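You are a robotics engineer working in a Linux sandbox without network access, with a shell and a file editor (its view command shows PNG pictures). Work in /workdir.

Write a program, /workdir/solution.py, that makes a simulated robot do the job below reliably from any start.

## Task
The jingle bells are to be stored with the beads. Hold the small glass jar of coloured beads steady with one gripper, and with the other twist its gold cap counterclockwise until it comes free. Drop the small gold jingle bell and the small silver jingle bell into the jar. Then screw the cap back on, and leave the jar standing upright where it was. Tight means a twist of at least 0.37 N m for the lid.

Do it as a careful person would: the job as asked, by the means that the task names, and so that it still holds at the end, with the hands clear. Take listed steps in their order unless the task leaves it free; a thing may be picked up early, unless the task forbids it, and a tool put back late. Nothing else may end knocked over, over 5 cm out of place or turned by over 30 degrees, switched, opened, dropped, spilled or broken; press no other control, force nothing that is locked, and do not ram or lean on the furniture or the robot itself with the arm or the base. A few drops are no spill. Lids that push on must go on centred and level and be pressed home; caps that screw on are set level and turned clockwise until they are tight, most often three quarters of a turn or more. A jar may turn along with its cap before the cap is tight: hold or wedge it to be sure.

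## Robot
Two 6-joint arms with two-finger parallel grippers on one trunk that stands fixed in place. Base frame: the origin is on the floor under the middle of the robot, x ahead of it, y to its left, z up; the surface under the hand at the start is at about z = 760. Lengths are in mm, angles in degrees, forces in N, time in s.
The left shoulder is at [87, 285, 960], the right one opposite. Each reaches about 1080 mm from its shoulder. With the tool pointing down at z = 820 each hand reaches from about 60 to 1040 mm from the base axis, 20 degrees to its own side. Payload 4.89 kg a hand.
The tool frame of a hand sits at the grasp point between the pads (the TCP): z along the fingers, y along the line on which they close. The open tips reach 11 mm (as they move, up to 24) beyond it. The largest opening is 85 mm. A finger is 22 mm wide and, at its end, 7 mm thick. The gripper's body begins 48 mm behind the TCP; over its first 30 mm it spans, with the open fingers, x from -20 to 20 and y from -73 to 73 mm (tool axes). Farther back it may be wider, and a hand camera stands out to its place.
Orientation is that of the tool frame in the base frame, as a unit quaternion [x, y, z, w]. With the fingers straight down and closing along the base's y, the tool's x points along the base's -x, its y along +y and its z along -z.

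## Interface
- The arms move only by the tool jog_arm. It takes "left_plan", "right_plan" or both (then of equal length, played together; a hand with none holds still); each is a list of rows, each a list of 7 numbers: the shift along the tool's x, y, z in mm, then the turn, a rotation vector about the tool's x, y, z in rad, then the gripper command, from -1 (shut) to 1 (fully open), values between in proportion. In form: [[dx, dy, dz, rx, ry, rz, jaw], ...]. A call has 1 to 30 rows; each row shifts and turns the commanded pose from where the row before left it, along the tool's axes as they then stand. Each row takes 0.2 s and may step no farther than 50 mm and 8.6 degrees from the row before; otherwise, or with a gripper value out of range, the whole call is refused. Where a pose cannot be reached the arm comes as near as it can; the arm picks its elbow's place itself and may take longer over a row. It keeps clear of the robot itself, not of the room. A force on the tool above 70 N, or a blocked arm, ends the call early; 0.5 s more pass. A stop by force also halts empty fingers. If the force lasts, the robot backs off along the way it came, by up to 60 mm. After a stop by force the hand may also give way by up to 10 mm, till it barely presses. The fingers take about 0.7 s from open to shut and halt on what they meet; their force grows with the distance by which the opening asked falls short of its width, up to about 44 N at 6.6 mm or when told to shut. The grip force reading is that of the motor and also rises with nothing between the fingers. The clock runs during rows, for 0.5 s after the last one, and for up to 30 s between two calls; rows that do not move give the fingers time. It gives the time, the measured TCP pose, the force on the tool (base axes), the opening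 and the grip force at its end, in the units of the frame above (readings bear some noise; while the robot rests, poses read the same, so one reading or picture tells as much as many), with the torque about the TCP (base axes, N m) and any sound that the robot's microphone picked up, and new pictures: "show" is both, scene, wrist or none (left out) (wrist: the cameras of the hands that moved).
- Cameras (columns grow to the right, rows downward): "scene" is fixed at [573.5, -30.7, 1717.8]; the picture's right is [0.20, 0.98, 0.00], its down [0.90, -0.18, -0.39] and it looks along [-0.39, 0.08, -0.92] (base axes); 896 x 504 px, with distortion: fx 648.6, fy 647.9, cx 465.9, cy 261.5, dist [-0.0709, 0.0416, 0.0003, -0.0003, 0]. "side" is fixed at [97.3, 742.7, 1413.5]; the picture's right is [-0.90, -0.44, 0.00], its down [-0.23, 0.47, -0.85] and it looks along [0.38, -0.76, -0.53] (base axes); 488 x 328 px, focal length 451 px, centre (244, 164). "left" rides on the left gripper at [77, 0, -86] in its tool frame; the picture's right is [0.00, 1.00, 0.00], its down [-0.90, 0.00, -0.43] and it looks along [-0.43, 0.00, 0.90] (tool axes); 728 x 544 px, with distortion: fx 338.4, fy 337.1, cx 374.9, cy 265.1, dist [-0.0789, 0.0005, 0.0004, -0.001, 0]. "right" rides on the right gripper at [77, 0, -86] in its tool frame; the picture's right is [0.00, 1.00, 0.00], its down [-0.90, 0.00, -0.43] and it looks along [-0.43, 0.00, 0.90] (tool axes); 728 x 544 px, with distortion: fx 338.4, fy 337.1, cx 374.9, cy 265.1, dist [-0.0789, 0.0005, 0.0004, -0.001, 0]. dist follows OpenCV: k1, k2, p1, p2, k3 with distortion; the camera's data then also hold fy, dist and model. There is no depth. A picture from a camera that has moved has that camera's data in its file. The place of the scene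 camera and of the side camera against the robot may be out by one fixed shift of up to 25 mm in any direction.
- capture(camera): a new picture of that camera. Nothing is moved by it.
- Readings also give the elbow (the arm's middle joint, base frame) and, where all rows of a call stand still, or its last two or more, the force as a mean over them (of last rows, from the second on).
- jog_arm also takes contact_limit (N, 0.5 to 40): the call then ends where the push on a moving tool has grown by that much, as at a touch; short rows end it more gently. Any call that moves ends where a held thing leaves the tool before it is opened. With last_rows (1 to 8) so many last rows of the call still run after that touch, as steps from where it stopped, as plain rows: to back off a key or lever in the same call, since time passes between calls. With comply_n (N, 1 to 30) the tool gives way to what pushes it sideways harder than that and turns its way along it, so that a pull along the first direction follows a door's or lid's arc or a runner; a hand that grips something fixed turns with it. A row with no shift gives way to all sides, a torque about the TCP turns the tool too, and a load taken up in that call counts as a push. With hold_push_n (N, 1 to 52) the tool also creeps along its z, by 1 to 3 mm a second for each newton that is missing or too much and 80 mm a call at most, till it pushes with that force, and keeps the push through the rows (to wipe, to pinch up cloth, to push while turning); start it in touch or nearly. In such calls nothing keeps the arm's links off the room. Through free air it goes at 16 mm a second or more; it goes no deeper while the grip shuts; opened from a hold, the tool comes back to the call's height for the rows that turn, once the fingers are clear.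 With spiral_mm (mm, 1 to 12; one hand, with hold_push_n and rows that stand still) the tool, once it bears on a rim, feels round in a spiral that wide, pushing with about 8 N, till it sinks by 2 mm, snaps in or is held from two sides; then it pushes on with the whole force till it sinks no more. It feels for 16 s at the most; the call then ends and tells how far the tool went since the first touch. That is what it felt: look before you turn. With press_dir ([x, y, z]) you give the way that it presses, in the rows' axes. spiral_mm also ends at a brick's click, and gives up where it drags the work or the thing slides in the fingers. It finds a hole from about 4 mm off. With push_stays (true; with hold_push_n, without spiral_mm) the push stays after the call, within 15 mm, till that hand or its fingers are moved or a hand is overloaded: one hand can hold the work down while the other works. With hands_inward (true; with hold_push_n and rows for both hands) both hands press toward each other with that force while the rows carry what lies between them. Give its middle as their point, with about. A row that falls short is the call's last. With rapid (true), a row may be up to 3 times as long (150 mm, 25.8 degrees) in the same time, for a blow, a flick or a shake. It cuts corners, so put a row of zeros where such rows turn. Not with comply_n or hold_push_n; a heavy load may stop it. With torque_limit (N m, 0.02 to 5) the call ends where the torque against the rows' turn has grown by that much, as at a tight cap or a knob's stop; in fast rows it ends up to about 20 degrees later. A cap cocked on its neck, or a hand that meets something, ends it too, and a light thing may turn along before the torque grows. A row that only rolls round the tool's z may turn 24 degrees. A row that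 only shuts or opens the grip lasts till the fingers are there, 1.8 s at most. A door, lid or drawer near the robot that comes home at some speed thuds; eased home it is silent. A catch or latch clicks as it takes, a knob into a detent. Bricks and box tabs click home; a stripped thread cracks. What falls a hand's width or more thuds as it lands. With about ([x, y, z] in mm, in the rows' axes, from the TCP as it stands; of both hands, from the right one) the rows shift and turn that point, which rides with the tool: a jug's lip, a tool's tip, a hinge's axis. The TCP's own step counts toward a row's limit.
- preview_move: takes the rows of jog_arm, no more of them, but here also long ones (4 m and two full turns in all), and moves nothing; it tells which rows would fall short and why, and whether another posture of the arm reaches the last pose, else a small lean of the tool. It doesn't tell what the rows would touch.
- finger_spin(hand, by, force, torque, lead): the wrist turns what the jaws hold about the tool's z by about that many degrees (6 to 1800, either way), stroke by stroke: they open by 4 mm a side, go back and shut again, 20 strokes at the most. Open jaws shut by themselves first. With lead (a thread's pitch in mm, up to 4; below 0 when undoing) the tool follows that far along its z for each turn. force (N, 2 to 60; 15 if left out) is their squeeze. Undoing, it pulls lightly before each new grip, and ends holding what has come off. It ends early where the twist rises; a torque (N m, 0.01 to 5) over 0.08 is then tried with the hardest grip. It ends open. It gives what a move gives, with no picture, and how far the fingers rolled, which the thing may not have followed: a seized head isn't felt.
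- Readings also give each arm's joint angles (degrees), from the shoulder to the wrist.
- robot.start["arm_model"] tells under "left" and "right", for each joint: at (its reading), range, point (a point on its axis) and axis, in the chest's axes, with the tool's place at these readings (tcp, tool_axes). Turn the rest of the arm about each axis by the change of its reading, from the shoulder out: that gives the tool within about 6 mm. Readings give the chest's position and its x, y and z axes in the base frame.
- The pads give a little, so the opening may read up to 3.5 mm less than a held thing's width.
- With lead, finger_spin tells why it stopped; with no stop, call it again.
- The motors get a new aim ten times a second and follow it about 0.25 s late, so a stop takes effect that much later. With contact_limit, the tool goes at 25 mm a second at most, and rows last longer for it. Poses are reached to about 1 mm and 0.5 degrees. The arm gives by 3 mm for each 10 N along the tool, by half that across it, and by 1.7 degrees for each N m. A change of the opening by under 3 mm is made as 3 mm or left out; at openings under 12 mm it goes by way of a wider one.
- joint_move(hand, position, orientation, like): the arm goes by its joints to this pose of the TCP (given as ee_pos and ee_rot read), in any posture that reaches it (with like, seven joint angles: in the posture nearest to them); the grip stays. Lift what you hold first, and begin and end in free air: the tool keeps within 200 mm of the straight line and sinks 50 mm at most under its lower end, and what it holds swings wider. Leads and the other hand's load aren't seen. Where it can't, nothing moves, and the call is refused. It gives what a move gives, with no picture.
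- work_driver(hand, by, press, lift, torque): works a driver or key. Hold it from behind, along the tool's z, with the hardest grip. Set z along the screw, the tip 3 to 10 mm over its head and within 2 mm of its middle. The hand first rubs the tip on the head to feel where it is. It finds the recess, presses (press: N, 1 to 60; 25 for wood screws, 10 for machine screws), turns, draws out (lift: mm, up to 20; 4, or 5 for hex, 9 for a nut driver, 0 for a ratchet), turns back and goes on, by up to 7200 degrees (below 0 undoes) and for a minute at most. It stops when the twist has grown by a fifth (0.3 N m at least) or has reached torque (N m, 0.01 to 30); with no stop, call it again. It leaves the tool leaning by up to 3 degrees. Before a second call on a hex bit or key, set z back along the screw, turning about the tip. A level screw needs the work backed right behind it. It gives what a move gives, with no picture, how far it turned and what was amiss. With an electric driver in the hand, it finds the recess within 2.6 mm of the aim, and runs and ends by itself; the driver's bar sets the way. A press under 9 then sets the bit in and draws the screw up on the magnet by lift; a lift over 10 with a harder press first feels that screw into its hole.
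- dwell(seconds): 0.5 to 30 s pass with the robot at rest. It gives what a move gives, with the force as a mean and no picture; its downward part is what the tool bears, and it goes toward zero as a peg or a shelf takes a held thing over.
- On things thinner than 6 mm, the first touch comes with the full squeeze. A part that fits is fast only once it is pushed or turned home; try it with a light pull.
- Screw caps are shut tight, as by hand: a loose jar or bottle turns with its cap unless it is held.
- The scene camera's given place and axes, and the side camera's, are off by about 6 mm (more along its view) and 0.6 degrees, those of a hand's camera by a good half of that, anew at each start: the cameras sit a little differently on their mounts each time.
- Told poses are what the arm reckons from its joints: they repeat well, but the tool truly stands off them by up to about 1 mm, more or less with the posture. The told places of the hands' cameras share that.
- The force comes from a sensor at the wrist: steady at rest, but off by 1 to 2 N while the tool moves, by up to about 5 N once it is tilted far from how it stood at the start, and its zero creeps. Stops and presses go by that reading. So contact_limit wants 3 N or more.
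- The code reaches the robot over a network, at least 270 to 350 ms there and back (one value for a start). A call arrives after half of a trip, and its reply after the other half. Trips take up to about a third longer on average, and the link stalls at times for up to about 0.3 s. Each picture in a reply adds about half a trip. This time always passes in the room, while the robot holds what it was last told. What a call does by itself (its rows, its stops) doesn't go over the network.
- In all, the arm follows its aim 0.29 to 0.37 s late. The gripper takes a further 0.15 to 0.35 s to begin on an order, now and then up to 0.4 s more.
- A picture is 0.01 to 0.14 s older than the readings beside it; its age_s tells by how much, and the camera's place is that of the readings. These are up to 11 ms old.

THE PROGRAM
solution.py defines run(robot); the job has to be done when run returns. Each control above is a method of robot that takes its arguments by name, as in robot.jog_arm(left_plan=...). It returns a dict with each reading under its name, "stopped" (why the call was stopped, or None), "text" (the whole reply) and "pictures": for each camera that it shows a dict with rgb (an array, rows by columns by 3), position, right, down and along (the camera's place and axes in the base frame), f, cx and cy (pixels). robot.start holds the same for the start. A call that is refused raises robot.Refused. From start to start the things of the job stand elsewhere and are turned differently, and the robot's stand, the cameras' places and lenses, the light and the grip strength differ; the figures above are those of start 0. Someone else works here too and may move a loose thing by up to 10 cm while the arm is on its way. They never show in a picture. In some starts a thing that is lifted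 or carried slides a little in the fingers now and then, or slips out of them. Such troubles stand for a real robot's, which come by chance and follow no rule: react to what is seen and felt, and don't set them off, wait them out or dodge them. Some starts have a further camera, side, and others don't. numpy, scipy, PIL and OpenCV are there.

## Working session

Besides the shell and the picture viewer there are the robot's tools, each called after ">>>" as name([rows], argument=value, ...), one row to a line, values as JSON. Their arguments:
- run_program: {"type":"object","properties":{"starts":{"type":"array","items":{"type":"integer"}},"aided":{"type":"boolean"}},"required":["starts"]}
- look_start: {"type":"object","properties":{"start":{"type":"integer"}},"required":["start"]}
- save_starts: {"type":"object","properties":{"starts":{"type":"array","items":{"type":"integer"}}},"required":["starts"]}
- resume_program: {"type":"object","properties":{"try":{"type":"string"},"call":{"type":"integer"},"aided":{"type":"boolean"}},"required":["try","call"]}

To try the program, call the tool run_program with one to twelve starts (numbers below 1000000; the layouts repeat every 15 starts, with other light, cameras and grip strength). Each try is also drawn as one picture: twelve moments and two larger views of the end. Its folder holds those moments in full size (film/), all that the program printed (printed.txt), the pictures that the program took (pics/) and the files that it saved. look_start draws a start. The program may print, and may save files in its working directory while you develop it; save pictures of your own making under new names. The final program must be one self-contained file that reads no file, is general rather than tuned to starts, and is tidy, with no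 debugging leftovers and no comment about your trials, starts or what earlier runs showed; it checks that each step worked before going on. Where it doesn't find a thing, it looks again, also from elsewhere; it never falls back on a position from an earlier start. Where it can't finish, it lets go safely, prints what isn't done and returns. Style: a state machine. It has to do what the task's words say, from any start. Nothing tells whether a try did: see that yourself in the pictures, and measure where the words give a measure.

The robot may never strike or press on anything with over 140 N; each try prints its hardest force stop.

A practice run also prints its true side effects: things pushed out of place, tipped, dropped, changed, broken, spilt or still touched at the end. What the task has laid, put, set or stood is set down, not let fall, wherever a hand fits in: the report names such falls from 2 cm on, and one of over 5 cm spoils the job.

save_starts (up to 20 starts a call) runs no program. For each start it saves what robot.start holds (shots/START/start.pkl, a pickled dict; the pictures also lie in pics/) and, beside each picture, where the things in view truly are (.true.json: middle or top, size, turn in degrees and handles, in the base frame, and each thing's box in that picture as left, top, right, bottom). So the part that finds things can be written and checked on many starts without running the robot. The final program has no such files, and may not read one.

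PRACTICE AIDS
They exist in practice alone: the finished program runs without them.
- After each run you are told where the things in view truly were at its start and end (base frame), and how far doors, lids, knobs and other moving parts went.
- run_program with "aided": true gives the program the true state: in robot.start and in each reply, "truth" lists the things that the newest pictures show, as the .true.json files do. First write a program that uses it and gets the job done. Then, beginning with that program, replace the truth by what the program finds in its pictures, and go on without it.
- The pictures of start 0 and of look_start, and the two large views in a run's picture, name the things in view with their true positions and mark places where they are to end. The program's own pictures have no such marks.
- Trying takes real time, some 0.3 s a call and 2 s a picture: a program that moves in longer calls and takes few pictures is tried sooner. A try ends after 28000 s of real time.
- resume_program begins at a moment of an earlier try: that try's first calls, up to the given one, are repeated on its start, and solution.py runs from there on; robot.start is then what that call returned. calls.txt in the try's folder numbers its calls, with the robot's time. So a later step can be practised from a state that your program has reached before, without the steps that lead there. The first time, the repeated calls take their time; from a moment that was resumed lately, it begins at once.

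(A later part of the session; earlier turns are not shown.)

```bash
                sweeps.append([View(*shot, hand.axes @ hand.camera_offset) for shot in shots[hand]])
            self.views = sum(sweeps, [])
            missing = self.take_stock(1.1 if len(sweeps) == 2 else 0.7)
            if not missing:
                break
        self.clutter = np.zeros((0, 4))
        things, posts = self.posts(), find_posts(sweeps)
        if len(things):
            posts = posts[(cdist(posts[:, :2], things[:, :2]) > things[:, 3] + 20).all(axis=1)]
        posts[posts[:, 2] > TABLE + 85, 2:] = TABLE + 230, 35      # the top of a thin, tall thing hardly shows
        self.clutter = posts
        if missing:
            raise Stuck("can't find the " + " or the ".join(missing))
        return self.next_step()

    def take_stock(self, enough):
        """Find the things in the survey's views; returns the names of those that aren't found."""
        def place_of(find):
            place, support = agreed(self.views, find)
            return place[:2] if support > enough else None

        top = self.cap_top or CAP_TOP + CAP_LIFT
        self.jar = place_of(partial(find_jars, top=None)) if self.cap_top is None else None
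        if self.jar is None:
            self.jar = place_of(partial(find_jars, top=top))
            self.cap_top = self.cap_top if self.jar is None else top
        self.cap = None if self.cap_top else place_of(partial(find_caps, z=TABLE + CAP_HEIGHT))
        self.bells = {kind: place_of(partial(find_bells, kind=kind)) for kind in self.bells}
        wanted = {"jar": self.jar, "cap": self.cap_top or self.cap, **{f"{kind} bell": xy for kind, xy in self.bells.items()}}
        return [name for name, place in wanted.items() if place is None]

    def hold_pose(self, bearing):
        return backed(make_pose(self.jar, HOLD_HEIGHT, bearing, HOLD_TILT), HOLD_SETBACK)

    def plan_hold(self):
        """The hand and the bearing that leave most room, for its way in and for the other hand's strokes."""
        posts, options = self.posts("jar"), []
        for holder in self.link.hands:
            turner = holder.other
            away = turner.shape(turner.rest, turner.seed(turner.rest))
            for angle in np.arange(15, 100, 7.5):
                bearing = 180 + holder.side * angle
                hold = self.hold_pose(bearing)
                start = backed(hold, STAND_OFF)
                way_in = holder.room([at_height(start, RIM + 80), start, backed(hold, STAND_OFF / 2), hold], posts, away, OPEN)
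                if way_in > 0:
                    _, links = holder.shape(hold, holder.seed(hold))
                    strokes = [make_pose(self.jar, CAP_TOP + above, bearing + turn) for above, turn in
                               ((LOOK, STROKE), (LOOK, -STROKE), (CAP_GRIP, -STROKE), (CAP_GRIP, 0), (CAP_GRIP, STROKE))]
                    working = turner.room(strokes, posts, (links, links), CAP_GAP)
                    score = min(way_in, 25) + min(working, 15) + min(working, 0) * 2 - 0.05 * abs(angle - 55)
                    options.append((score + 5 * (holder is self.holder), bearing, holder))
        score, bearing, holder = max(options, key=lambda option: option[0], default=(-np.inf, None, None))
        if not np.isfinite(score):
            raise Stuck("there is no room to hold the jar")
        return holder, bearing

    def hold_jar(self):
        """Come in from the side, looking at each stage whether the jar is still there, and grip it."""
        hand, bearing = self.plan_hold()
        self.holder, self.turner = hand, hand.other
        self.withdraw(self.turner)
        hand.asked_gap = OPEN
        start = backed(self.hold_pose(bearing), STAND_OFF)
        hand.travel(at_height(start, RIM + 80), self.posts())
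        for distance in (STAND_OFF, STAND_OFF / 2, 0.0, None):
            seen = self.sight(hand, partial(find_jars, top=self.cap_top), self.jar)
            moved = seen is None or np.linalg.norm(seen - self.jar) > (10 if distance == STAND_OFF else 6)
            if moved or distance is None:
                break
            self.jar = seen
            if hand.move(backed(self.hold_pose(bearing), distance), step=15, contact_limit=8):
                moved = True
                break
        if not moved and 52 < hand.grip(SHUT) < 65:
            self.bearing = bearing
            return self.unscrew if self.bells else self.tighten
        hand.grip(OPEN)
        hand.move(start if hand.pose[2] < start[2] else hand.pose, at_height(start, RIM + 80), step=20)
        if seen is None:
            return self.survey
        self.jar = seen
        return self.hold_jar

    def release_jar(self):
        hand = self.holder
        hand.grip(OPEN)
        self.bearing = None
        hand.move(backed(hand.pose, STAND_OFF), step=15)

    def over_cap(self, height_known):
        """Measure the cap on the held jar; ends over it, at the start of a stroke. Whether it was seen."""
        self.turner.asked_gap = CAP_GAP
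        sense = 1 if self.bells else -1
        top = self.measure(fit_cap, self.jar, self.cap_top, (self.bearing + sense * STROKE, self.bearing - sense * STROKE), height_known)
        if top is not None:
            self.jar, self.cap_top = top[:2], top[2]
        return top is not None

    def take_cap(self, xy, top, yaw):
        """Grip the cap by its wall; whether it is between the fingers."""
        hand, pose = self.turner, make_pose(xy, top + CAP_GRIP, yaw)
        if hand.pose[2] > pose[2] + 8:
            hand.move(at_height(pose, top + 26), step=15)
            if hand.move(pose, step=5, contact_limit=8):
                return False
        else:
            hand.move(pose)
        hand.settle(pose, 0.5)
        return 45 < hand.grip(SHUT) < 55

    def leave_cap(self):
        hand = self.turner
        hand.load = None
        hand.grip(CAP_GAP)
        hand.move(at_height(hand.pose, hand.pose[2] + LOOK - CAP_GRIP), step=15)

    def unscrew(self):
        """Turn the cap counterclockwise stroke by stroke, until it follows a light pull."""
        hand = self.turner
        if not self.over_cap(height_known=self.cap_top == CAP_TOP):
            return self.survey
        top = self.cap_top
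        for _ in range(12):
            if not self.take_cap(self.jar, top, self.bearing - STROKE):
                break
            top = min(top + THREAD_PITCH * STROKE / 180, CAP_TOP + CAP_LIFT + 1)
            end = make_pose(self.jar, top + CAP_GRIP, self.bearing + STROKE)
            hand.move(end, rest=2)
            before = hand.position[2]
            hand.move(at_height(end, end[2] + 3), step=1.5, rest=2)
            if hand.position[2] - before > 2 and hand.gap > 45:
                hand.load, self.cap_top = "cap", None
                hand.move(at_height(end, RIM + CAP_HEIGHT + CAP_GRIP + 12), step=4)
                return self.park_cap
            hand.move(end)
            hand.grip(CAP_GAP)
        self.cap_top = top
        self.leave_cap()
        return self.unscrew

    def parking_pose(self, z, radius, gap):
        """Where the turning hand can best set its load down: on bare table, near the jar, clear of everything."""
        hand, posts, other = self.turner, self.posts(), self.turner.other.shape()
        options = []
        for distance in (105, 135, 170, 210):
            for bearing in range(0, 360, 20):
                xy = turned(self.jar, bearing, distance)
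                spare = (cdist([xy], posts[:, :2])[0] - posts[:, 3]).min() - radius
                if spare > 15 and is_bare(self.views, xy, radius + 25):
                    for yaw in {hand.pose[3], hand.pose[3] - np.sign(hand.pose[3] - 180) * 45}:
                        pose = make_pose(xy, z, yaw)
                        room = hand.room([at_height(pose, z + 80), pose], posts, other, gap)
                        margin = is_bare(self.views, xy, radius + 55)
                        way = np.linalg.norm(xy - hand.pose[:2]) + abs(yaw - hand.pose[3]) / 2
                        options.append((min(room, 25) + min(spare, 45) / 2 + 8 * margin - 0.08 * way, room, pose))
        score, room, pose = max(options, key=lambda option: option[0], default=(0, 0, None))
        return pose if room > 3 else None

    def set_down(self, pose, gap):
        """Carry the load to a pose, lower it until the table bears it and let go; whether it got there."""
        hand = self.turner
        hand.travel(at_height(pose, pose[2] + 14), self.posts())
        if not hand.has_load():
            return False
        hand.move(at_height(pose, pose[2] - 12), step=1.5, contact_limit=4)
        hand.load = None
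        hand.grip(gap)
        hand.move(at_height(pose, pose[2] + LOOK - CAP_GRIP), step=15)
        return True

    def park_cap(self):
        """Lay the cap on the table and let go of the jar."""
        hand, z = self.turner, TABLE + CAP_HEIGHT + CAP_GRIP
        if not hand.has_load():
            return self.load_lost()
        pose = self.parking_pose(z, CAP_RADIUS, CAP_GAP)
        if pose is None and self.bearing is not None:
            self.release_jar()
            self.withdraw(self.holder)
            return self.park_cap
        if pose is None:
            raise Stuck("there is no room for the cap")
        if not self.set_down(pose, CAP_GAP):
            return self.load_lost()
        self.cap = self.sight(hand, partial(find_caps, z=TABLE + CAP_HEIGHT), pose[:2])
        if self.bearing is not None:
            self.release_jar()
            self.withdraw(self.holder)
        return self.survey if self.cap is None else self.next_step()

    def bell_grasp(self, xy):
        """The pose that takes the bell with most room for the hand."""
        hand, posts, other = self.turner, self.posts(self.bell), self.turner.other.shape()
        options = []
        for tilt in (90, 75, 105):
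            for yaw in range(75, 286, 15):
                pose = backed(make_pose(xy, BELL_HEIGHT + 0.14 * abs(tilt - 90), yaw, tilt), BELL_GRIP)
                room = hand.room([backed(pose, LOOK - BELL_GRIP), pose], posts, other, BELL_GAP)
                options.append((min(room, 25) - 0.03 * abs(yaw - 180) - 0.4 * abs(tilt - 90), pose))
            score, pose = max(options, key=lambda option: option[0])
            if score > 12:
                break
        return pose

    def pick_bell(self):
        hand, kind = self.turner, self.bell
        hand.asked_gap = BELL_GAP

        def pose_over(xy):
            self.bells[kind] = xy
            return backed(self.bell_grasp(xy), LOOK - BELL_GRIP)

        seen = self.hover(partial(find_bells, kind=kind), self.bells[kind], pose_over)
        if seen is None:
            return self.survey
        over = hand.pose + np.r_[seen - self.bells[kind], 0, 0, 0]
        self.bells[kind] = seen
        hand.move(backed(over, -15), step=10)
        hand.move(backed(over, BELL_GRIP - LOOK), step=5, contact_limit=6)
        hand.load = "bell"
        hand.grip(SHUT)
        if not hand.has_load():
            hand.load = None
            hand.grip(BELL_GAP)
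            hand.move(over, step=10)
            return self.pick_bell
        self.bells[kind] = None
        hand.move(backed(over, -15), step=10)
        return self.drop_bell

    def drop_bell(self):
        """Carry the bell over the open jar and let it fall in from just above the rim."""
        hand = self.turner
        if not hand.has_load():
            return self.load_lost()
        yaw = float(np.clip(hand.pose[3], 135, 225))

        def pose_over(xy):
            self.jar = xy
            return make_pose(turned(xy, yaw, -10), RING_HEIGHT + LOOK, yaw)

        seen = self.hover(partial(find_jars, top=None), self.jar, pose_over)
        if seen is not None:
            self.jar = seen
            hand.move(make_pose(seen, RING_HEIGHT + LOOK - 5, yaw), make_pose(seen, RIM + 27, yaw), step=5, contact_limit=4)
        if not hand.has_load():
            return self.load_lost()
        if seen is None or hand.pose[2] > RIM + 30:
            hand.move(at_height(hand.pose, max(hand.pose[2], RING_HEIGHT + LOOK)))
            pose = self.parking_pose(BELL_HEIGHT + BELL_GRIP, BELL_RADIUS, BELL_GAP)
            if pose is None:
                raise Stuck("the jar's mouth isn't to be seen")
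            return self.survey if self.set_down(pose, BELL_GAP) else self.load_lost()
        hand.load = None
        hand.grip(BELL_GAP)
        hand.move(at_height(hand.pose, RING_HEIGHT + LOOK))
        return self.check_bell

    def check_bell(self):
        """The bell is stored if the jar still stands under the hand and the bell doesn't lie beside it."""
        view, kind = self.turner.look(), self.bell
        ring, share = fit_ring(view, np.r_[self.jar, RING_HEIGHT], reach=8.0)
        strays = [place for place, sure in find_bells(view, self.jar - STRAY, self.jar + STRAY, kind)
                  if sure > 0.6 and np.linalg.norm(view.onto_plane(place, TABLE + 35)[:2] - self.jar) > JAR_RADIUS]
        if share < 0.45 or strays:
            return self.survey
        del self.bells[kind]
        return self.next_step()

    def fetch_cap(self):
        """Measure the open neck, then take the cap by its very middle."""
        hand, top = self.turner, TABLE + CAP_HEIGHT
        hand.asked_gap = CAP_GAP
        for name, z, find, fit in (("jar", RING_HEIGHT, partial(find_jars, top=None), fit_ring),
                                   ("cap", top, partial(find_caps, z=top), fit_cap)):
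            yaws = self.free_yaws(getattr(self, name), z + CAP_GRIP + 30 * (name == "jar"), CAP_GAP, name)
            seen = self.hover(find, getattr(self, name), lambda xy: make_pose(xy, z + LOOK, yaws[0]))
            place = None if seen is None else self.measure(fit, seen, z, yaws, height_known=name == "cap")
            if place is None:
                return self.survey
            setattr(self, name, place[:2])
        if not self.take_cap(self.cap, top, yaws[1]):
            self.leave_cap()
            return self.fetch_cap
        self.cap_marks = self.cap_in_fingers()
        hand.load, self.cap = "cap", None
        hand.move(at_height(hand.pose, hand.pose[2] + 12), step=6)
        return self.set_cap

    def set_cap(self):
        """Lower the cap over the neck; where it lands on the rim, lift it and try a little to the side."""
        hand = self.turner
        on_rim = RIM + CAP_HEIGHT + CAP_GRIP
        above = make_pose(self.jar, on_rim + 12, float(np.clip(hand.pose[3], 135, 225)))
        if hand.has_load():
            hand.travel(above, self.posts())
        if not hand.has_load():
            return self.load_lost()
        ring, share = fit_ring(hand.look(), np.r_[self.jar, RING_HEIGHT], arc=60)
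        slide = np.abs(self.cap_in_fingers() - self.cap_marks).max()
        note("set_cap", ring[:2] - self.jar, share, slide)
        if share < 0.45 or np.linalg.norm(ring[:2] - self.jar) > 3 or slide > 1.0:
            return self.park_cap
        tries = [self.jar] + [turned(self.jar, bearing, 1.3) for bearing in range(0, 360, 60)]
        for xy in tries + [turned(self.jar, bearing, 2.4) for bearing in range(15, 360, 30)]:
            pose = make_pose(xy, on_rim + 2.5, above[3])
            hand.move(at_height(hand.pose, max(hand.pose[2], pose[2])), pose, step=5, rest=1)
            hand.settle(pose)
            hand.move(at_height(pose, CAP_TOP + CAP_GRIP - 1), step=1.0, contact_limit=4)
            if not hand.has_load():
                return self.load_lost()
            if hand.position[2] < on_rim - 4:
                self.cap_top = CAP_TOP + CAP_LIFT
                self.leave_cap()
                return self.check_cap
        hand.move(above, step=5)
        return self.park_cap

    def check_cap(self):
        """The cap has to sit low and in the middle before it is turned."""
        yaw = self.turner.pose[3]
        top = self.measure(fit_cap, self.jar, self.cap_top, (yaw, yaw - np.copysign(90, yaw - 180)), height_known=False)
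        note("check_cap", None if top is None else top - np.r_[self.jar, CAP_TOP])
        if top is None:
            return self.survey
        self.jar, self.cap_top = top[:2], top[2]
        return self.hold_jar

    def tighten(self):
        """Turn the cap clockwise under a light push until the twist rises, then on in small steps."""
        hand = self.turner
        if not self.over_cap(height_known=False):
            return self.survey
        start, end = self.bearing + STROKE, self.bearing - STROKE
        top, turn, snug = self.cap_top, 0.0, False
        while not snug and turn < 900:
            if not self.take_cap(self.jar, top, start):
                self.leave_cap()
                return self.tighten
            snug = hand.move(make_pose(hand.pose, hand.pose[2], end), turn=5, hold_push_n=5, torque_limit=0.3)
            turn += start - hand.pose[3]
            top = max(CAP_TOP, self.cap_top - THREAD_PITCH * turn / 360)
            hand.grip(CAP_GAP)
            hand.take_measured_pose()
        self.twist = 0.0
        if snug and self.take_cap(self.jar, top, start):
            idle = hand.read("torque")[2]
            while self.twist < FIRM and hand.pose[3] > end:
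                hand.move(hand.pose - [0, 0, 0, 3, 0], rest=2)
                self.twist = max(self.twist, hand.read("torque")[2] - idle)
        self.leave_cap()
        seen = self.over_cap(height_known=False)
        note("tighten", turn, self.twist, seen, self.cap_top - CAP_TOP)
        if seen and self.twist > TIGHT + 0.08 and self.cap_top < CAP_TOP + 2.5:
            return self.finish
        raise Stuck("the cap doesn't go on")

    def finish(self):
        """Let go, and see that the jar stands where it was held."""
        self.withdraw(self.turner)
        self.release_jar()
        seen = self.sight(self.holder, partial(find_jars, top=CAP_TOP), self.jar)
        self.withdraw(self.holder)
        print(f"Both bells are in the jar, and its cap is on with {self.twist:.2f} N m.")
        if seen is None:
            print("The jar wasn't seen standing upright after it was let go.")

    def give_up(self, trouble):
        """Set down what is carried, take the hands away and tell what isn't done."""
        print(f"Stopped: {trouble}.")
        undone = [f"the {kind} bell isn't in the jar" for kind in self.bells]
        if self.cap_top is None or (self.cap_top != CAP_TOP and self.twist < TIGHT):
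            undone.append("the cap isn't screwed on tight")
        print("Not done: " + "; ".join(undone) + ".")


def run(robot):
    Job(robot).run()
E
sed -i 's/^LOOK = 60.0  .*/&\nSIGHT_SLOPE = 0.65          # from there, a thing 1 mm higher seems this much farther from the camera/' src/10_head.py
cat > src/90_spy.py <<'E'


import json, time
LOG = open('log.txt', 'w')
def note(*a):
    print(*[np.round(x, 2).tolist() if isinstance(x, (np.ndarray, float)) else x for x in a], file=LOG, flush=True)
class Spy:
    """dev only: logs calls, truth and pictures"""
    def __init__(s, robot):
        s.r, s.start, s.Refused = robot, robot.start, robot.Refused
        s.things, s.tag, s.count, s.n = {}, 'start', {}, 0
        s.log = open('piclog.jsonl', 'w'); s.last = robot.start
        s.note(robot.start)
    def note(s, r):
        seen = {}
        for t in r.get('truth', []):
            if 'centre' in t: seen.setdefault(t['name'], []).append(t)
        for n, ts in seen.items():
            if n not in ('bead jar', 'lid', 'jingle bell', 'bead bowl', 'ornament stand'): continue
            old = s.things.setdefault(n, [])
            D = lambda a, b: np.linalg.norm(np.subtract(a['centre'], b['centre']))
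            if len(old) == 2 and len(ts) == 2:
                if D(old[0], ts[0]) + D(old[1], ts[1]) > D(old[0], ts[1]) + D(old[1], ts[0]): ts = ts[::-1]
                pairs = [(0, ts[0]), (1, ts[1])]
            elif len(old) < len(ts):
                s.things[n] = ts; continue
            else:
                pairs = [(int(np.argmin([D(o, t) for o in old])), t) for t in ts]
            for i, t in pairs:
                if D(old[i], t) > 1.5 or abs(old[i]['tilt'] - t['tilt']) > 2:
                    note('   MOVED', n, i, old[i]['centre'], '->', t['centre'], 'tilt', t['tilt'])
                old[i] = t
        for c in r.get('pictures', {}):
            s.count[c] = s.count.get(c, -1) + 1
            k = c if c in ('left', 'right') else 'left'
            s.log.write(json.dumps(dict(cam=c, n=s.count[c], tag=s.tag, call=s.n, things=s.things, pos=s.last[k + '_ee_pos'], rot=s.last[k + '_ee_rot'], gap=s.last[k + '_finger_gap'])) + '\n'); s.log.flush()
    def __getattr__(s, name):
        def call(**k):
            r = getattr(s.r, name)(**k); s.n += 1
            if 'time' in r and name != 'capture':
                s.last = r
                extra = [l[:170] for l in r['text'].split('\n') if not l.startswith(('left_', 'right_', 'time', 'chest', 'left joints', 'right joints'))]
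                for h in ('left', 'right'):
                    if h + '_plan' in k or name != 'jog_arm':
                        A = Rotation.from_quat(r[h + '_ee_rot']).as_matrix()
                        note(' #%d %.0fs %s n%d' % (s.n, r['time'], h[0], len(k.get(h + '_plan', []))), r[h + '_ee_pos'], 'yaw %.1f' % (np.degrees(np.arctan2(A[0, 1], -A[1, 1])) % 360), 'F', r[h + '_wrist_force'], 'T', r[h + '_torque'], 'gap', r[h + '_finger_gap'], ' '.join(extra))
            s.note(r)
            return r
        return call
TRAIL = []
def _wrap(name, state):
    f = getattr(Job, name)
    def g(self, *a, **k):
        if state: self.link.robot.tag = name; note('==', name); TRAIL.append(name)
        r = f(self, *a, **k)
        if not state: note('  ->', name, r if not isinstance(r, tuple) else [getattr(x, 'name', x) for x in r], *([self.jar, self.cap, self.bells] if name == 'take_stock' else []))
        return r
    g.__name__ = name; setattr(Job, name, g)
for _n in ('survey hold_jar unscrew park_cap pick_bell drop_bell check_bell fetch_cap set_cap check_cap tighten finish ' + globals().get('MORE_STATES', '')).split(): _wrap(_n, True)
for _n in 'sight measure take_stock plan_hold parking_pose bell_grasp cap_in_fingers free_yaws'.split(): _wrap(_n, False)
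def run(robot):
    spy = Spy(robot)
    try: Job(spy).run()
    finally: print(' '.join(TRAIL), 't=%.0f' % spy.last['time'])
E
cat > build.sh <<'E'
#!/bin/bash
# build.sh [dev]: final file, or with the logging wrapper
cd /workdir
if [ "$1" = dev ]; then cat src/10_head.py src/20_robot.py src/30_view.py src/50_job.py src/90_spy.py $2 > solution.py
else cat src/10_head.py src/20_robot.py src/30_view.py src/50_job.py | grep -v '^ *note(' > solution.py; fi
python3 -c "compile(open('solution.py').read(),'s','exec')"
E
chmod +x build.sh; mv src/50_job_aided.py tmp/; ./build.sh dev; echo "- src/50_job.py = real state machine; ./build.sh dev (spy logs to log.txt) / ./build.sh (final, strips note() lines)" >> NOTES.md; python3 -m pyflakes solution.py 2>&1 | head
```

```text
python3.13: No module named pyflakes
```

>>> run_program(starts=[2], aided=true)

```text
start 2: the program ran to its end; ended at 413 s after 197 calls; force stops 0; side effects: none; picture: runs/009_start2/film.png
truly, at the start (base frame, mm): bead jar middle [307.0, 48.0, 804.0], turned -154.0 degrees; jingle bell middle [367.0, -218.0, 770.0], turned -112.0 degrees; jingle bell middle [323.0, -33.0, 770.0], turned 11.0 degrees; rubber stamp middle [770.0, -330.0, 799.0], turned 158.0 degrees; sponge middle [600.0, -450.0, 776.0]; star ornament middle [586.0, -345.0, 762.0], turned 110.0 degrees; pipe cleaner middle [653.0, 278.0, 763.0]; pipe cleaner middle [682.0, 277.0, 763.0]; ink pad middle [770.0, -450.0, 768.0], turned 90.0 degrees; coiling dowel middle [735.0, 230.0, 765.0], turned 94.0 degrees; bead bowl middle [694.0, 0.0, 783.0], turned 90.0 degrees; wooden base middle [820.0, 190.0, 765.0], turned 90.0 degrees; ornament stand middle [622.0, -180.0, 864.0], turned 90.0 degrees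; gift box lid middle [770.0, -180.0, 769.0], turned 93.0 degrees; mini pom-pom middle [827.0, 44.0, 771.0], turned 152.0 degrees; mini pom-pom middle [816.0, 30.0, 771.0], turned 126.0 degrees
truly, at the end (base frame, mm): bead jar middle [307.0, 48.0, 804.0], turned -155.0 degrees; jingle bell middle [298.0, 56.0, 793.0], turned -77.0 degrees; jingle bell middle [308.0, 45.0, 797.0], turned 47.0 degrees; sponge middle [600.0, -450.0, 776.0]; star ornament middle [586.0, -345.0, 762.0], turned 110.0 degrees; yarn ball middle [679.0, 679.0, 806.0], turned 110.0 degrees; pipe cleaner middle [653.0, 278.0, 763.0]
Both bells are in the jar, and its cap is on with 0.62 N m.
survey hold_jar unscrew park_cap pick_bell drop_bell check_bell pick_bell drop_bell check_bell fetch_cap set_cap park_cap fetch_cap set_cap check_cap hold_jar tighten finish t=412
```

```bash
cd /workdir; ls; cat build.sh; wc -l src/*; cat src/10_head.py src/20_robot.py
```

```text
build.sh
cam.py
kin.py
mont.py
pics
plog.py
runs
shots
solution.py
src
start0
t_bell.py
t_bell2.py
t_bias.py
t_cap.py
t_post.py
tmp
vlib.py
xlib.py
#!/bin/bash
# build.sh [dev]: final file, or with the logging wrapper
cd /workdir
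if [ "$1" = dev ]; then cat src/10_head.py src/20_robot.py src/30_view.py src/50_job.py src/90_spy.py $2 > solution.py
else cat src/10_head.py src/20_robot.py src/30_view.py src/50_job.py | grep -v '^ *note(' > solution.py; fi
python3 -c "compile(open('solution.py').read(),'s','exec')"
   52 src/10_head.py
  322 src/20_robot.py
  327 src/30_view.py
  530 src/50_job.py
   64 src/90_spy.py
 1295 total
"""Store two jingle bells in a screw-capped jar of beads.

One hand holds the jar from the side while the other unscrews the cap. That hand lays the cap
on the table, drops the bells in and sets the cap back on; then the jar is held again and the
cap is screwed tight. Everything is found with the hand cameras.

Lengths are in mm, angles in degrees, forces in N and torques in N m. A hand's pose is
(x, y, z, yaw, tilt): the fingers point `tilt` below the horizontal toward the bearing `yaw`
and close along a level line; at a tilt of 90 they point down, the camera on the `yaw` side.
"""
from collections import Counter
from functools import partial

import cv2
import numpy as np
from scipy.ndimage import gaussian_filter1d
from scipy.sparse.csgraph import connected_components
from scipy.spatial.distance import cdist
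from scipy.spatial.transform import Rotation

# The things of the job.
TABLE = 760.0
WORK_AREA = (170.0, -560.0), (860.0, 640.0)
JAR_RADIUS = 30.0
RIM = TABLE + 88.0
RING_RADIUS, RING_HEIGHT = 23.75, TABLE + 72.0      # the gold ring at the foot of the neck
CAP_RADIUS, CAP_HEIGHT = 25.0, 13.8                 # to the rounded edge of its top
CAP_TOP = TABLE + 90.0                              # screwed down
CAP_LIFT = 3.5                                      # how much higher it sits before the thread takes
THREAD_PITCH = 4.0
BELL_RADIUS = 8.0
BELL_HEIGHT = TABLE + BELL_RADIUS

# How they are handled.
OPEN, SHUT = 85.0, 0.0
HOLD_TILT, HOLD_HEIGHT, HOLD_SETBACK = 20.0, TABLE + 38.0, 4.0
STAND_OFF = 110.0           # where the holding hand begins its way in
STROKE = 45.0               # either side of the hold's bearing, clear of the holding hand's camera
CAP_GAP, BELL_GAP = 66.0, 36.0
CAP_GRIP = 10.0             # TCP above the cap's top
BELL_GRIP = 18.5            # TCP above the bell's middle
LOOK = 60.0                 # TCP above a thing while it is measured
SIGHT_SLOPE = 0.65          # from there, a thing 1 mm higher seems this much farther from the camera
STRAY = 130.0               # how far from its last place a thing is looked for
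HIGH = TABLE + 320.0
TIGHT, FIRM = 0.37, 0.60    # the twist asked for, and the one aimed at
LINK_MARGIN = 40.0          # room that the robot wants between one arm's links and the other arm
BLANK = 0.022               # contrast under which a picture shows nothing


class Stuck(Exception):
    """The job can't go on."""


# ---------------------------------------------------------------- geometry of the robot

def make_pose(xy, z, yaw, tilt=90.0):
    return np.array([xy[0], xy[1], z, yaw, tilt], float)


def tool_axes(pose):
    """The tool's x, y and z axes as columns."""
    yaw, tilt = np.radians(pose[3:])
    ahead = np.array([np.cos(yaw), np.sin(yaw), 0.0])
    up = np.array([0.0, 0.0, 1.0])
    x = np.sin(tilt) * ahead + np.cos(tilt) * up
    y = np.array([np.sin(yaw), -np.cos(yaw), 0.0])
    return np.column_stack([x, y, np.cos(tilt) * ahead - np.sin(tilt) * up])


def backed(pose, distance):
    """The pose drawn back along the fingers."""
    return pose - np.r_[tool_axes(pose)[:, 2] * distance, 0.0, 0.0]


def at_height(pose, z):
    return make_pose(pose, z, *pose[3:])


def steps_between(start, goal, step, turn):
    """Evenly spaced poses after start, up to goal."""
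    count = np.ceil(max(1.0, np.linalg.norm((goal - start)[:3]) / step,
                        np.linalg.norm((goal - start)[3:]) / turn))
    return list(np.linspace(start, goal, int(count) + 1)[1:])


def ball_row(a, b, radius):
    """Balls (x, y, z, radius) that fill a rod from a to b."""
    count = int(np.linalg.norm(np.subtract(b, a)) / (0.8 * radius)) + 2
    return np.column_stack([np.linspace(a, b, count), np.full(count, radius)])


def hand_balls(gap, load=None):
    """The gripper with its camera and what it carries, as balls in the tool frame."""
    half = gap / 2
    tip = np.interp(gap, [16, 35, 51, 68, 85], [24, 23, 20.5, 16.7, 11])
    parts = [[[81, 0, -102, 19], [52, 0, -119, 12], [0, 0, -136, 40]],
             ball_row((-44, -8, -96), (-44, 8, -96), 14), ball_row((-44, -8, -115), (-44, 8, -115), 14),
             ball_row((0, -12, -68), (0, 12, -68), 21), ball_row((0, -25, -92), (0, 25, -92), 21)]
    for side in (-1, 1):
        for x in (-5, 5):
            parts.append(ball_row((x, side * (half + 6), tip - 7), (x, side * (half + 6), tip - 35), 8))
        parts.append(ball_row((0, side * (half + 4), tip - 52), (0, side * (half + 20), tip - 54), 15))
        parts.append(ball_row((0, side * (half + 20), tip - 54), (0, side * 59, -80), 14))
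    if load == "cap":
        ring = spokes(np.array([0, 0, CAP_GRIP + 7]), np.radians(np.arange(0, 360, 30)), [18])[:, 0]
        parts.append(np.column_stack([ring, np.full(len(ring), 8)]))
    if load == "bell":
        parts.append([0, 0, BELL_GRIP, BELL_RADIUS])
    return np.vstack(parts)


def room_between(balls, others):
    """Least distance between two sets of balls."""
    return float((cdist(balls[:, :3], others[:, :3]) - balls[:, 3:] - others[:, 3]).min())


def room_around(balls, posts):
    """Least distance from balls to upright posts (x, y, top, radius) on the table."""
    if len(posts) == 0:
        return np.inf
    beside = np.maximum(cdist(balls[:, :2], posts[:, :2]) - posts[:, 3], 0)
    above = np.maximum(balls[:, 2:3] - posts[:, 2], 0)
    return float((np.hypot(beside, above) - balls[:, 3:]).min())


class Arm:
    """Kinematics of one arm, from the model that the robot gives."""
    JOINTS = [0, 1, 3, 4, 5, 6]

    def __init__(self, start, name):
        model, chest = start["arm_model"][name], np.array(start["chest position"])
        self.zero = np.array(model["at"])[self.JOINTS]
        self.points = np.array(model["point"])[self.JOINTS] + chest
        self.axes = np.array(model["axis"])[self.JOINTS]
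        self.axes /= np.linalg.norm(self.axes, axis=1, keepdims=True)
        self.tcp, self.tool = np.array(model["tcp"]) + chest, np.array(model["tool_axes"]).T
        self.limits = np.array(model["range"])[self.JOINTS] + [8, -8]
        self.limits[4] = [22, 158]      # away from the straight wrist
        self.limits[3, 1] = 190         # wrist joints above the hand

    def forward(self, joints):
        turns = Rotation.from_rotvec(self.axes * np.radians(joints - self.zero)[:, None]).as_matrix()
        turn, shift, points, axes = np.eye(3), np.zeros(3), [], []
        for point, axis, own in zip(self.points, self.axes, turns):
            points.append(turn @ point + shift)
            axes.append(turn @ axis)
            shift, turn = shift + turn @ (point - own @ point), turn @ own
        return turn @ self.tcp + shift, turn @ self.tool, np.array(points), np.array(axes)

    def solve(self, pose, joints):
        """Joint angles for a pose, in the posture of the given ones; None if out of reach."""
        joints, wanted = np.array(joints, float), tool_axes(pose)
        for _ in range(30):
            tcp, tool, points, axes = self.forward(joints)
            error = np.r_[(pose[:3] - tcp) / 300, cv2.Rodrigues(wanted @ tool.T)[0].ravel()]
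            if np.linalg.norm(error) < 2e-3:
                inside = (self.limits[:, 0] < joints) & (joints < self.limits[:, 1])
                return joints if inside.all() else None
            jacobian = np.vstack([np.cross(axes, tcp - points).T / 300, axes.T])
            change = np.linalg.solve(jacobian.T @ jacobian + 1e-4 * np.eye(6), jacobian.T @ error)
            joints += np.degrees(change * min(1.0, 0.5 / np.abs(change).max()))
        return None

    def balls(self, joints):
        """The links from the shoulder to the gripper as balls."""
        tcp, tool, (_, shoulder, elbow, wrist1, wrist2, _), axes = self.forward(joints)
        upper = elbow - axes[1] * ((elbow - shoulder) @ axes[1])
        middle = tcp - 242 * tool[:, 2]
        return np.vstack([ball_row(shoulder, upper, 58), ball_row(upper, elbow, 66),
                          ball_row(elbow, wrist1, 48), ball_row(wrist1, wrist2, 52),
                          ball_row(wrist2, middle, 52), ball_row(middle - 10 * tool[:, 2], middle, 50),
                          ball_row(middle, tcp - 160 * tool[:, 2], 42)])


# ---------------------------------------------------------------- moving the hands

def routes(start, goal):
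    """Ways of going up or down, across and up or down again; the shortest first, then the highest."""
    way = (goal - start)[:2]
    aside = np.array([-way[1], way[0]]) / (np.linalg.norm(way) + 1e-6)
    low, high = sorted((start[2], goal[2]))
    found = []
    for z in {high, *np.arange(low, HIGH + 30, 30)}:
        for bow in (0, -80, 80, -160, 160) if np.linalg.norm(way) > 30 else (0,):
            middle = at_height((start + goal) / 2, z) + np.r_[bow * aside, 0, 0, 0]
            length = 2 * max(z - high, 0) + 1.5 * abs(bow) - 0.2 * min(z, high)
            found.append((length, [at_height(start, z), middle, at_height(goal, z), goal]))
    return [route for _, route in sorted(found, key=lambda item: item[0])]


class Link:
    """The robot together with its latest readings."""

    def __init__(self, robot):
        self.robot, self.reading = robot, robot.start
        self.hands = Hand(self, "left"), Hand(self, "right")

    def jog(self, plans, **options):
        """Play rows for one hand or both; returns why they ended early, or None."""
        length = max(len(rows) for rows in plans.values())
        plans = {hand: rows + [hand.still_row()] * (length - len(rows)) for hand, rows in plans.items()}
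        stop = None
        for first in range(0, length, 30):
            chunk = {hand.name + "_plan": rows[first:first + 30] for hand, rows in plans.items()}
            self.reading = self.robot.jog_arm(**chunk, **options)
            stop = self.reading["stopped"] or ("fell short" if "out of reach" in self.reading["text"] else None)
            if stop:
                break
        for hand in plans:
            if stop or "hold_push_n" in options or hand.lag() > 5:
                hand.take_measured_pose()
        return stop


class Hand:
    """One arm and its gripper; keeps track of the pose and the opening last commanded."""

    def __init__(self, link, name):
        self.link, self.name = link, name
        self.side = 1 if name == "left" else -1
        self.arm = Arm(link.reading, name)
        self.rest = make_pose((400, 480 * self.side), HIGH, 180)
        self.asked_gap = self.gap
        self.load = None                # "cap" or "bell" while it is carried
        self.camera_offset = None       # correction of the camera's place, in the tool frame
        self.sight_error = 0.0          # how far to the camera's side things still seem to lie
        self.pose = make_pose((0, 0), 0, 180)
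        self.take_measured_pose()

    def read(self, what):
        return np.array(self.link.reading[f"{self.name}_{what}"], float)

    @property
    def other(self):
        return self.link.hands[self.side > 0]

    @property
    def position(self):
        return self.read("ee_pos")

    @property
    def axes(self):
        return Rotation.from_quat(self.read("ee_rot")).as_matrix()

    @property
    def gap(self):
        return float(self.read("finger_gap"))

    @property
    def joints(self):
        return self.read("joint angles")[Arm.JOINTS]

    def lag(self):
        return np.linalg.norm(self.position - self.pose[:3])

    def take_measured_pose(self):
        axes = self.aim = self.axes
        yaw = np.degrees(np.arctan2(axes[0, 1], -axes[1, 1]))
        yaw += 360 * np.round((self.pose[3] - yaw) / 360)
        self.pose = np.r_[self.position, yaw, np.degrees(np.arctan2(-axes[2, 2], axes[2, 0]))]

    def still_row(self):
        return [0.0] * 6 + [float(np.clip(2 * self.asked_gap / OPEN - 1, -1, 1))]

    def rows_through(self, waypoints, step=35.0, turn=7.5):
        """Rows along straight lines through the waypoints, which become the commanded pose."""
        rows = []
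        for waypoint in waypoints:
            for pose in steps_between(self.pose, waypoint, step, turn):
                axes = tool_axes(pose)
                shift = self.aim.T @ (pose - self.pose)[:3]
                twist = Rotation.from_matrix(self.aim.T @ axes).as_rotvec()
                rows.append([*map(float, shift), *map(float, twist), self.still_row()[6]])
                self.pose, self.aim = pose, axes
        return rows

    def move(self, *waypoints, step=35.0, turn=7.5, rest=0, **options):
        rows = self.rows_through(waypoints, step, turn) + [self.still_row()] * rest
        return self.link.jog({self: rows}, **options)

    def settle(self, pose, within=0.3):
        """Creep until the measured place is the one asked."""
        for _ in range(3):
            miss = pose[:3] - self.position
            if np.linalg.norm(miss[:2]) < within and abs(miss[2]) < 2 * within:
                break
            self.take_measured_pose()
            self.move(pose, step=5.0, rest=2)

    def grip(self, gap):
        """Drive the fingers to an opening; returns the one that they reach."""
        self.asked_gap = gap
        self.link.jog({self: [self.still_row()]})
        return self.gap

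    def picture(self):
        """What View takes: a new picture of this hand's camera and the robot's shape."""
        picture = self.link.robot.capture(camera=self.name)["pictures"][self.name]
        return picture, np.vstack([self.shape(with_load=False)[0], *self.other.shape()])

    def look(self):
        return View(*self.picture(), self.axes @ self.camera_offset)

    def shape(self, pose=None, joints=None, gap=None, with_load=True):
        """(balls of the gripper, balls of the arm), as they are now or as they would be."""
        pose = self.pose if pose is None else pose
        gripper = hand_balls(max(self.gap, self.asked_gap) if gap is None else gap, self.load if with_load else None)
        gripper[:, :3] = gripper[:, :3] @ tool_axes(pose).T + pose[:3]
        return gripper, self.arm.balls(self.joints if joints is None else joints)

    def seed(self, pose):
        """Joint angles for a pose with the elbow up and the wrist unwound; None if out of reach."""
        reach = pose[:2] - self.arm.points[0, :2]
        swing = -self.side * np.degrees(np.arctan2(reach[1], reach[0])) - 15
        joints = [swing, 0, 110, 110, 90, swing + self.side * (pose[3] - 180)]
        above = make_pose(pose, max(pose[2], TABLE + 200), pose[3])
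        for between in [above] + steps_between(above, pose, 100, 25):
            joints = None if joints is None else self.arm.solve(between, joints)
        return joints

    def rooms(self, poses, joints, posts, other, gap=None):
        """Clearance at each pose in turn from the posts, the table and the other arm's shape."""
        for pose in poses:
            joints = None if joints is None else self.arm.solve(pose, joints)
            if joints is None:
                yield -np.inf
                return
            gripper, arm = self.shape(pose, joints, gap)
            whole = np.vstack([gripper, arm])
            yield min(room_around(whole, posts), (arm[:, 2] - arm[:, 3]).min() - TABLE,
                      room_between(gripper, other[0]),
                      min(room_between(arm, other[0]), room_between(whole, other[1])) - LINK_MARGIN)

    def room(self, poses, posts, other, gap=None):
        """Least clearance over poses that would be taken one after the other."""
        return min(self.rooms(poses, self.seed(poses[0]), posts, other, gap))

    def plan(self, goal, posts, wanted):
        """The shortest route that keeps the wanted room, except near its ends; else the roomiest."""
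        other = self.other.shape()
        at_start = min(self.rooms([self.pose], self.joints, posts, other))
        at_goal = self.room([goal], posts, other)
        best, most = None, -np.inf
        for route in routes(self.pose, goal):
            poses = sum((steps_between(a, b, 25, 12) for a, b in zip([self.pose] + route, route)), [])
            spare = np.inf
            for pose, room in zip(poses, self.rooms(poses, self.joints, posts, other)):
                ends = [near + 0.3 * np.linalg.norm((pose - end)[:3]) - 2
                        for near, end in ((at_start, self.pose), (at_goal, goal))]
                spare = min(spare, room - min(wanted, *ends)) if np.isfinite(room) else -np.inf
                if spare <= most:
                    break
            if spare > most:
                best, most = route, spare
            if most >= 0:
                break
        if best is None:
            raise Stuck(f"the {self.name} hand can't reach {goal[:3].round()}")
        return best

    def travel(self, goal, posts):
        """Go to a pose through free air. Ends early only if the load is lost."""
        for wanted in (20, 45, 70):
            route = self.plan(goal, posts, wanted)
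            waypoints = [b for a, b in zip([self.pose] + route, route) if np.abs(b - a).max() > 1e-6]
            stop = waypoints and self.move(*waypoints, step=15.0 if self.load else 35.0)
            if not stop or (self.load and not self.has_load()):
                return
        raise Stuck(f"the {self.name} hand's way is blocked: {stop}")

    def has_load(self):
        low, high = {"cap": (45, 55), "bell": (10, 22)}[self.load]
        return low < self.gap < high
```

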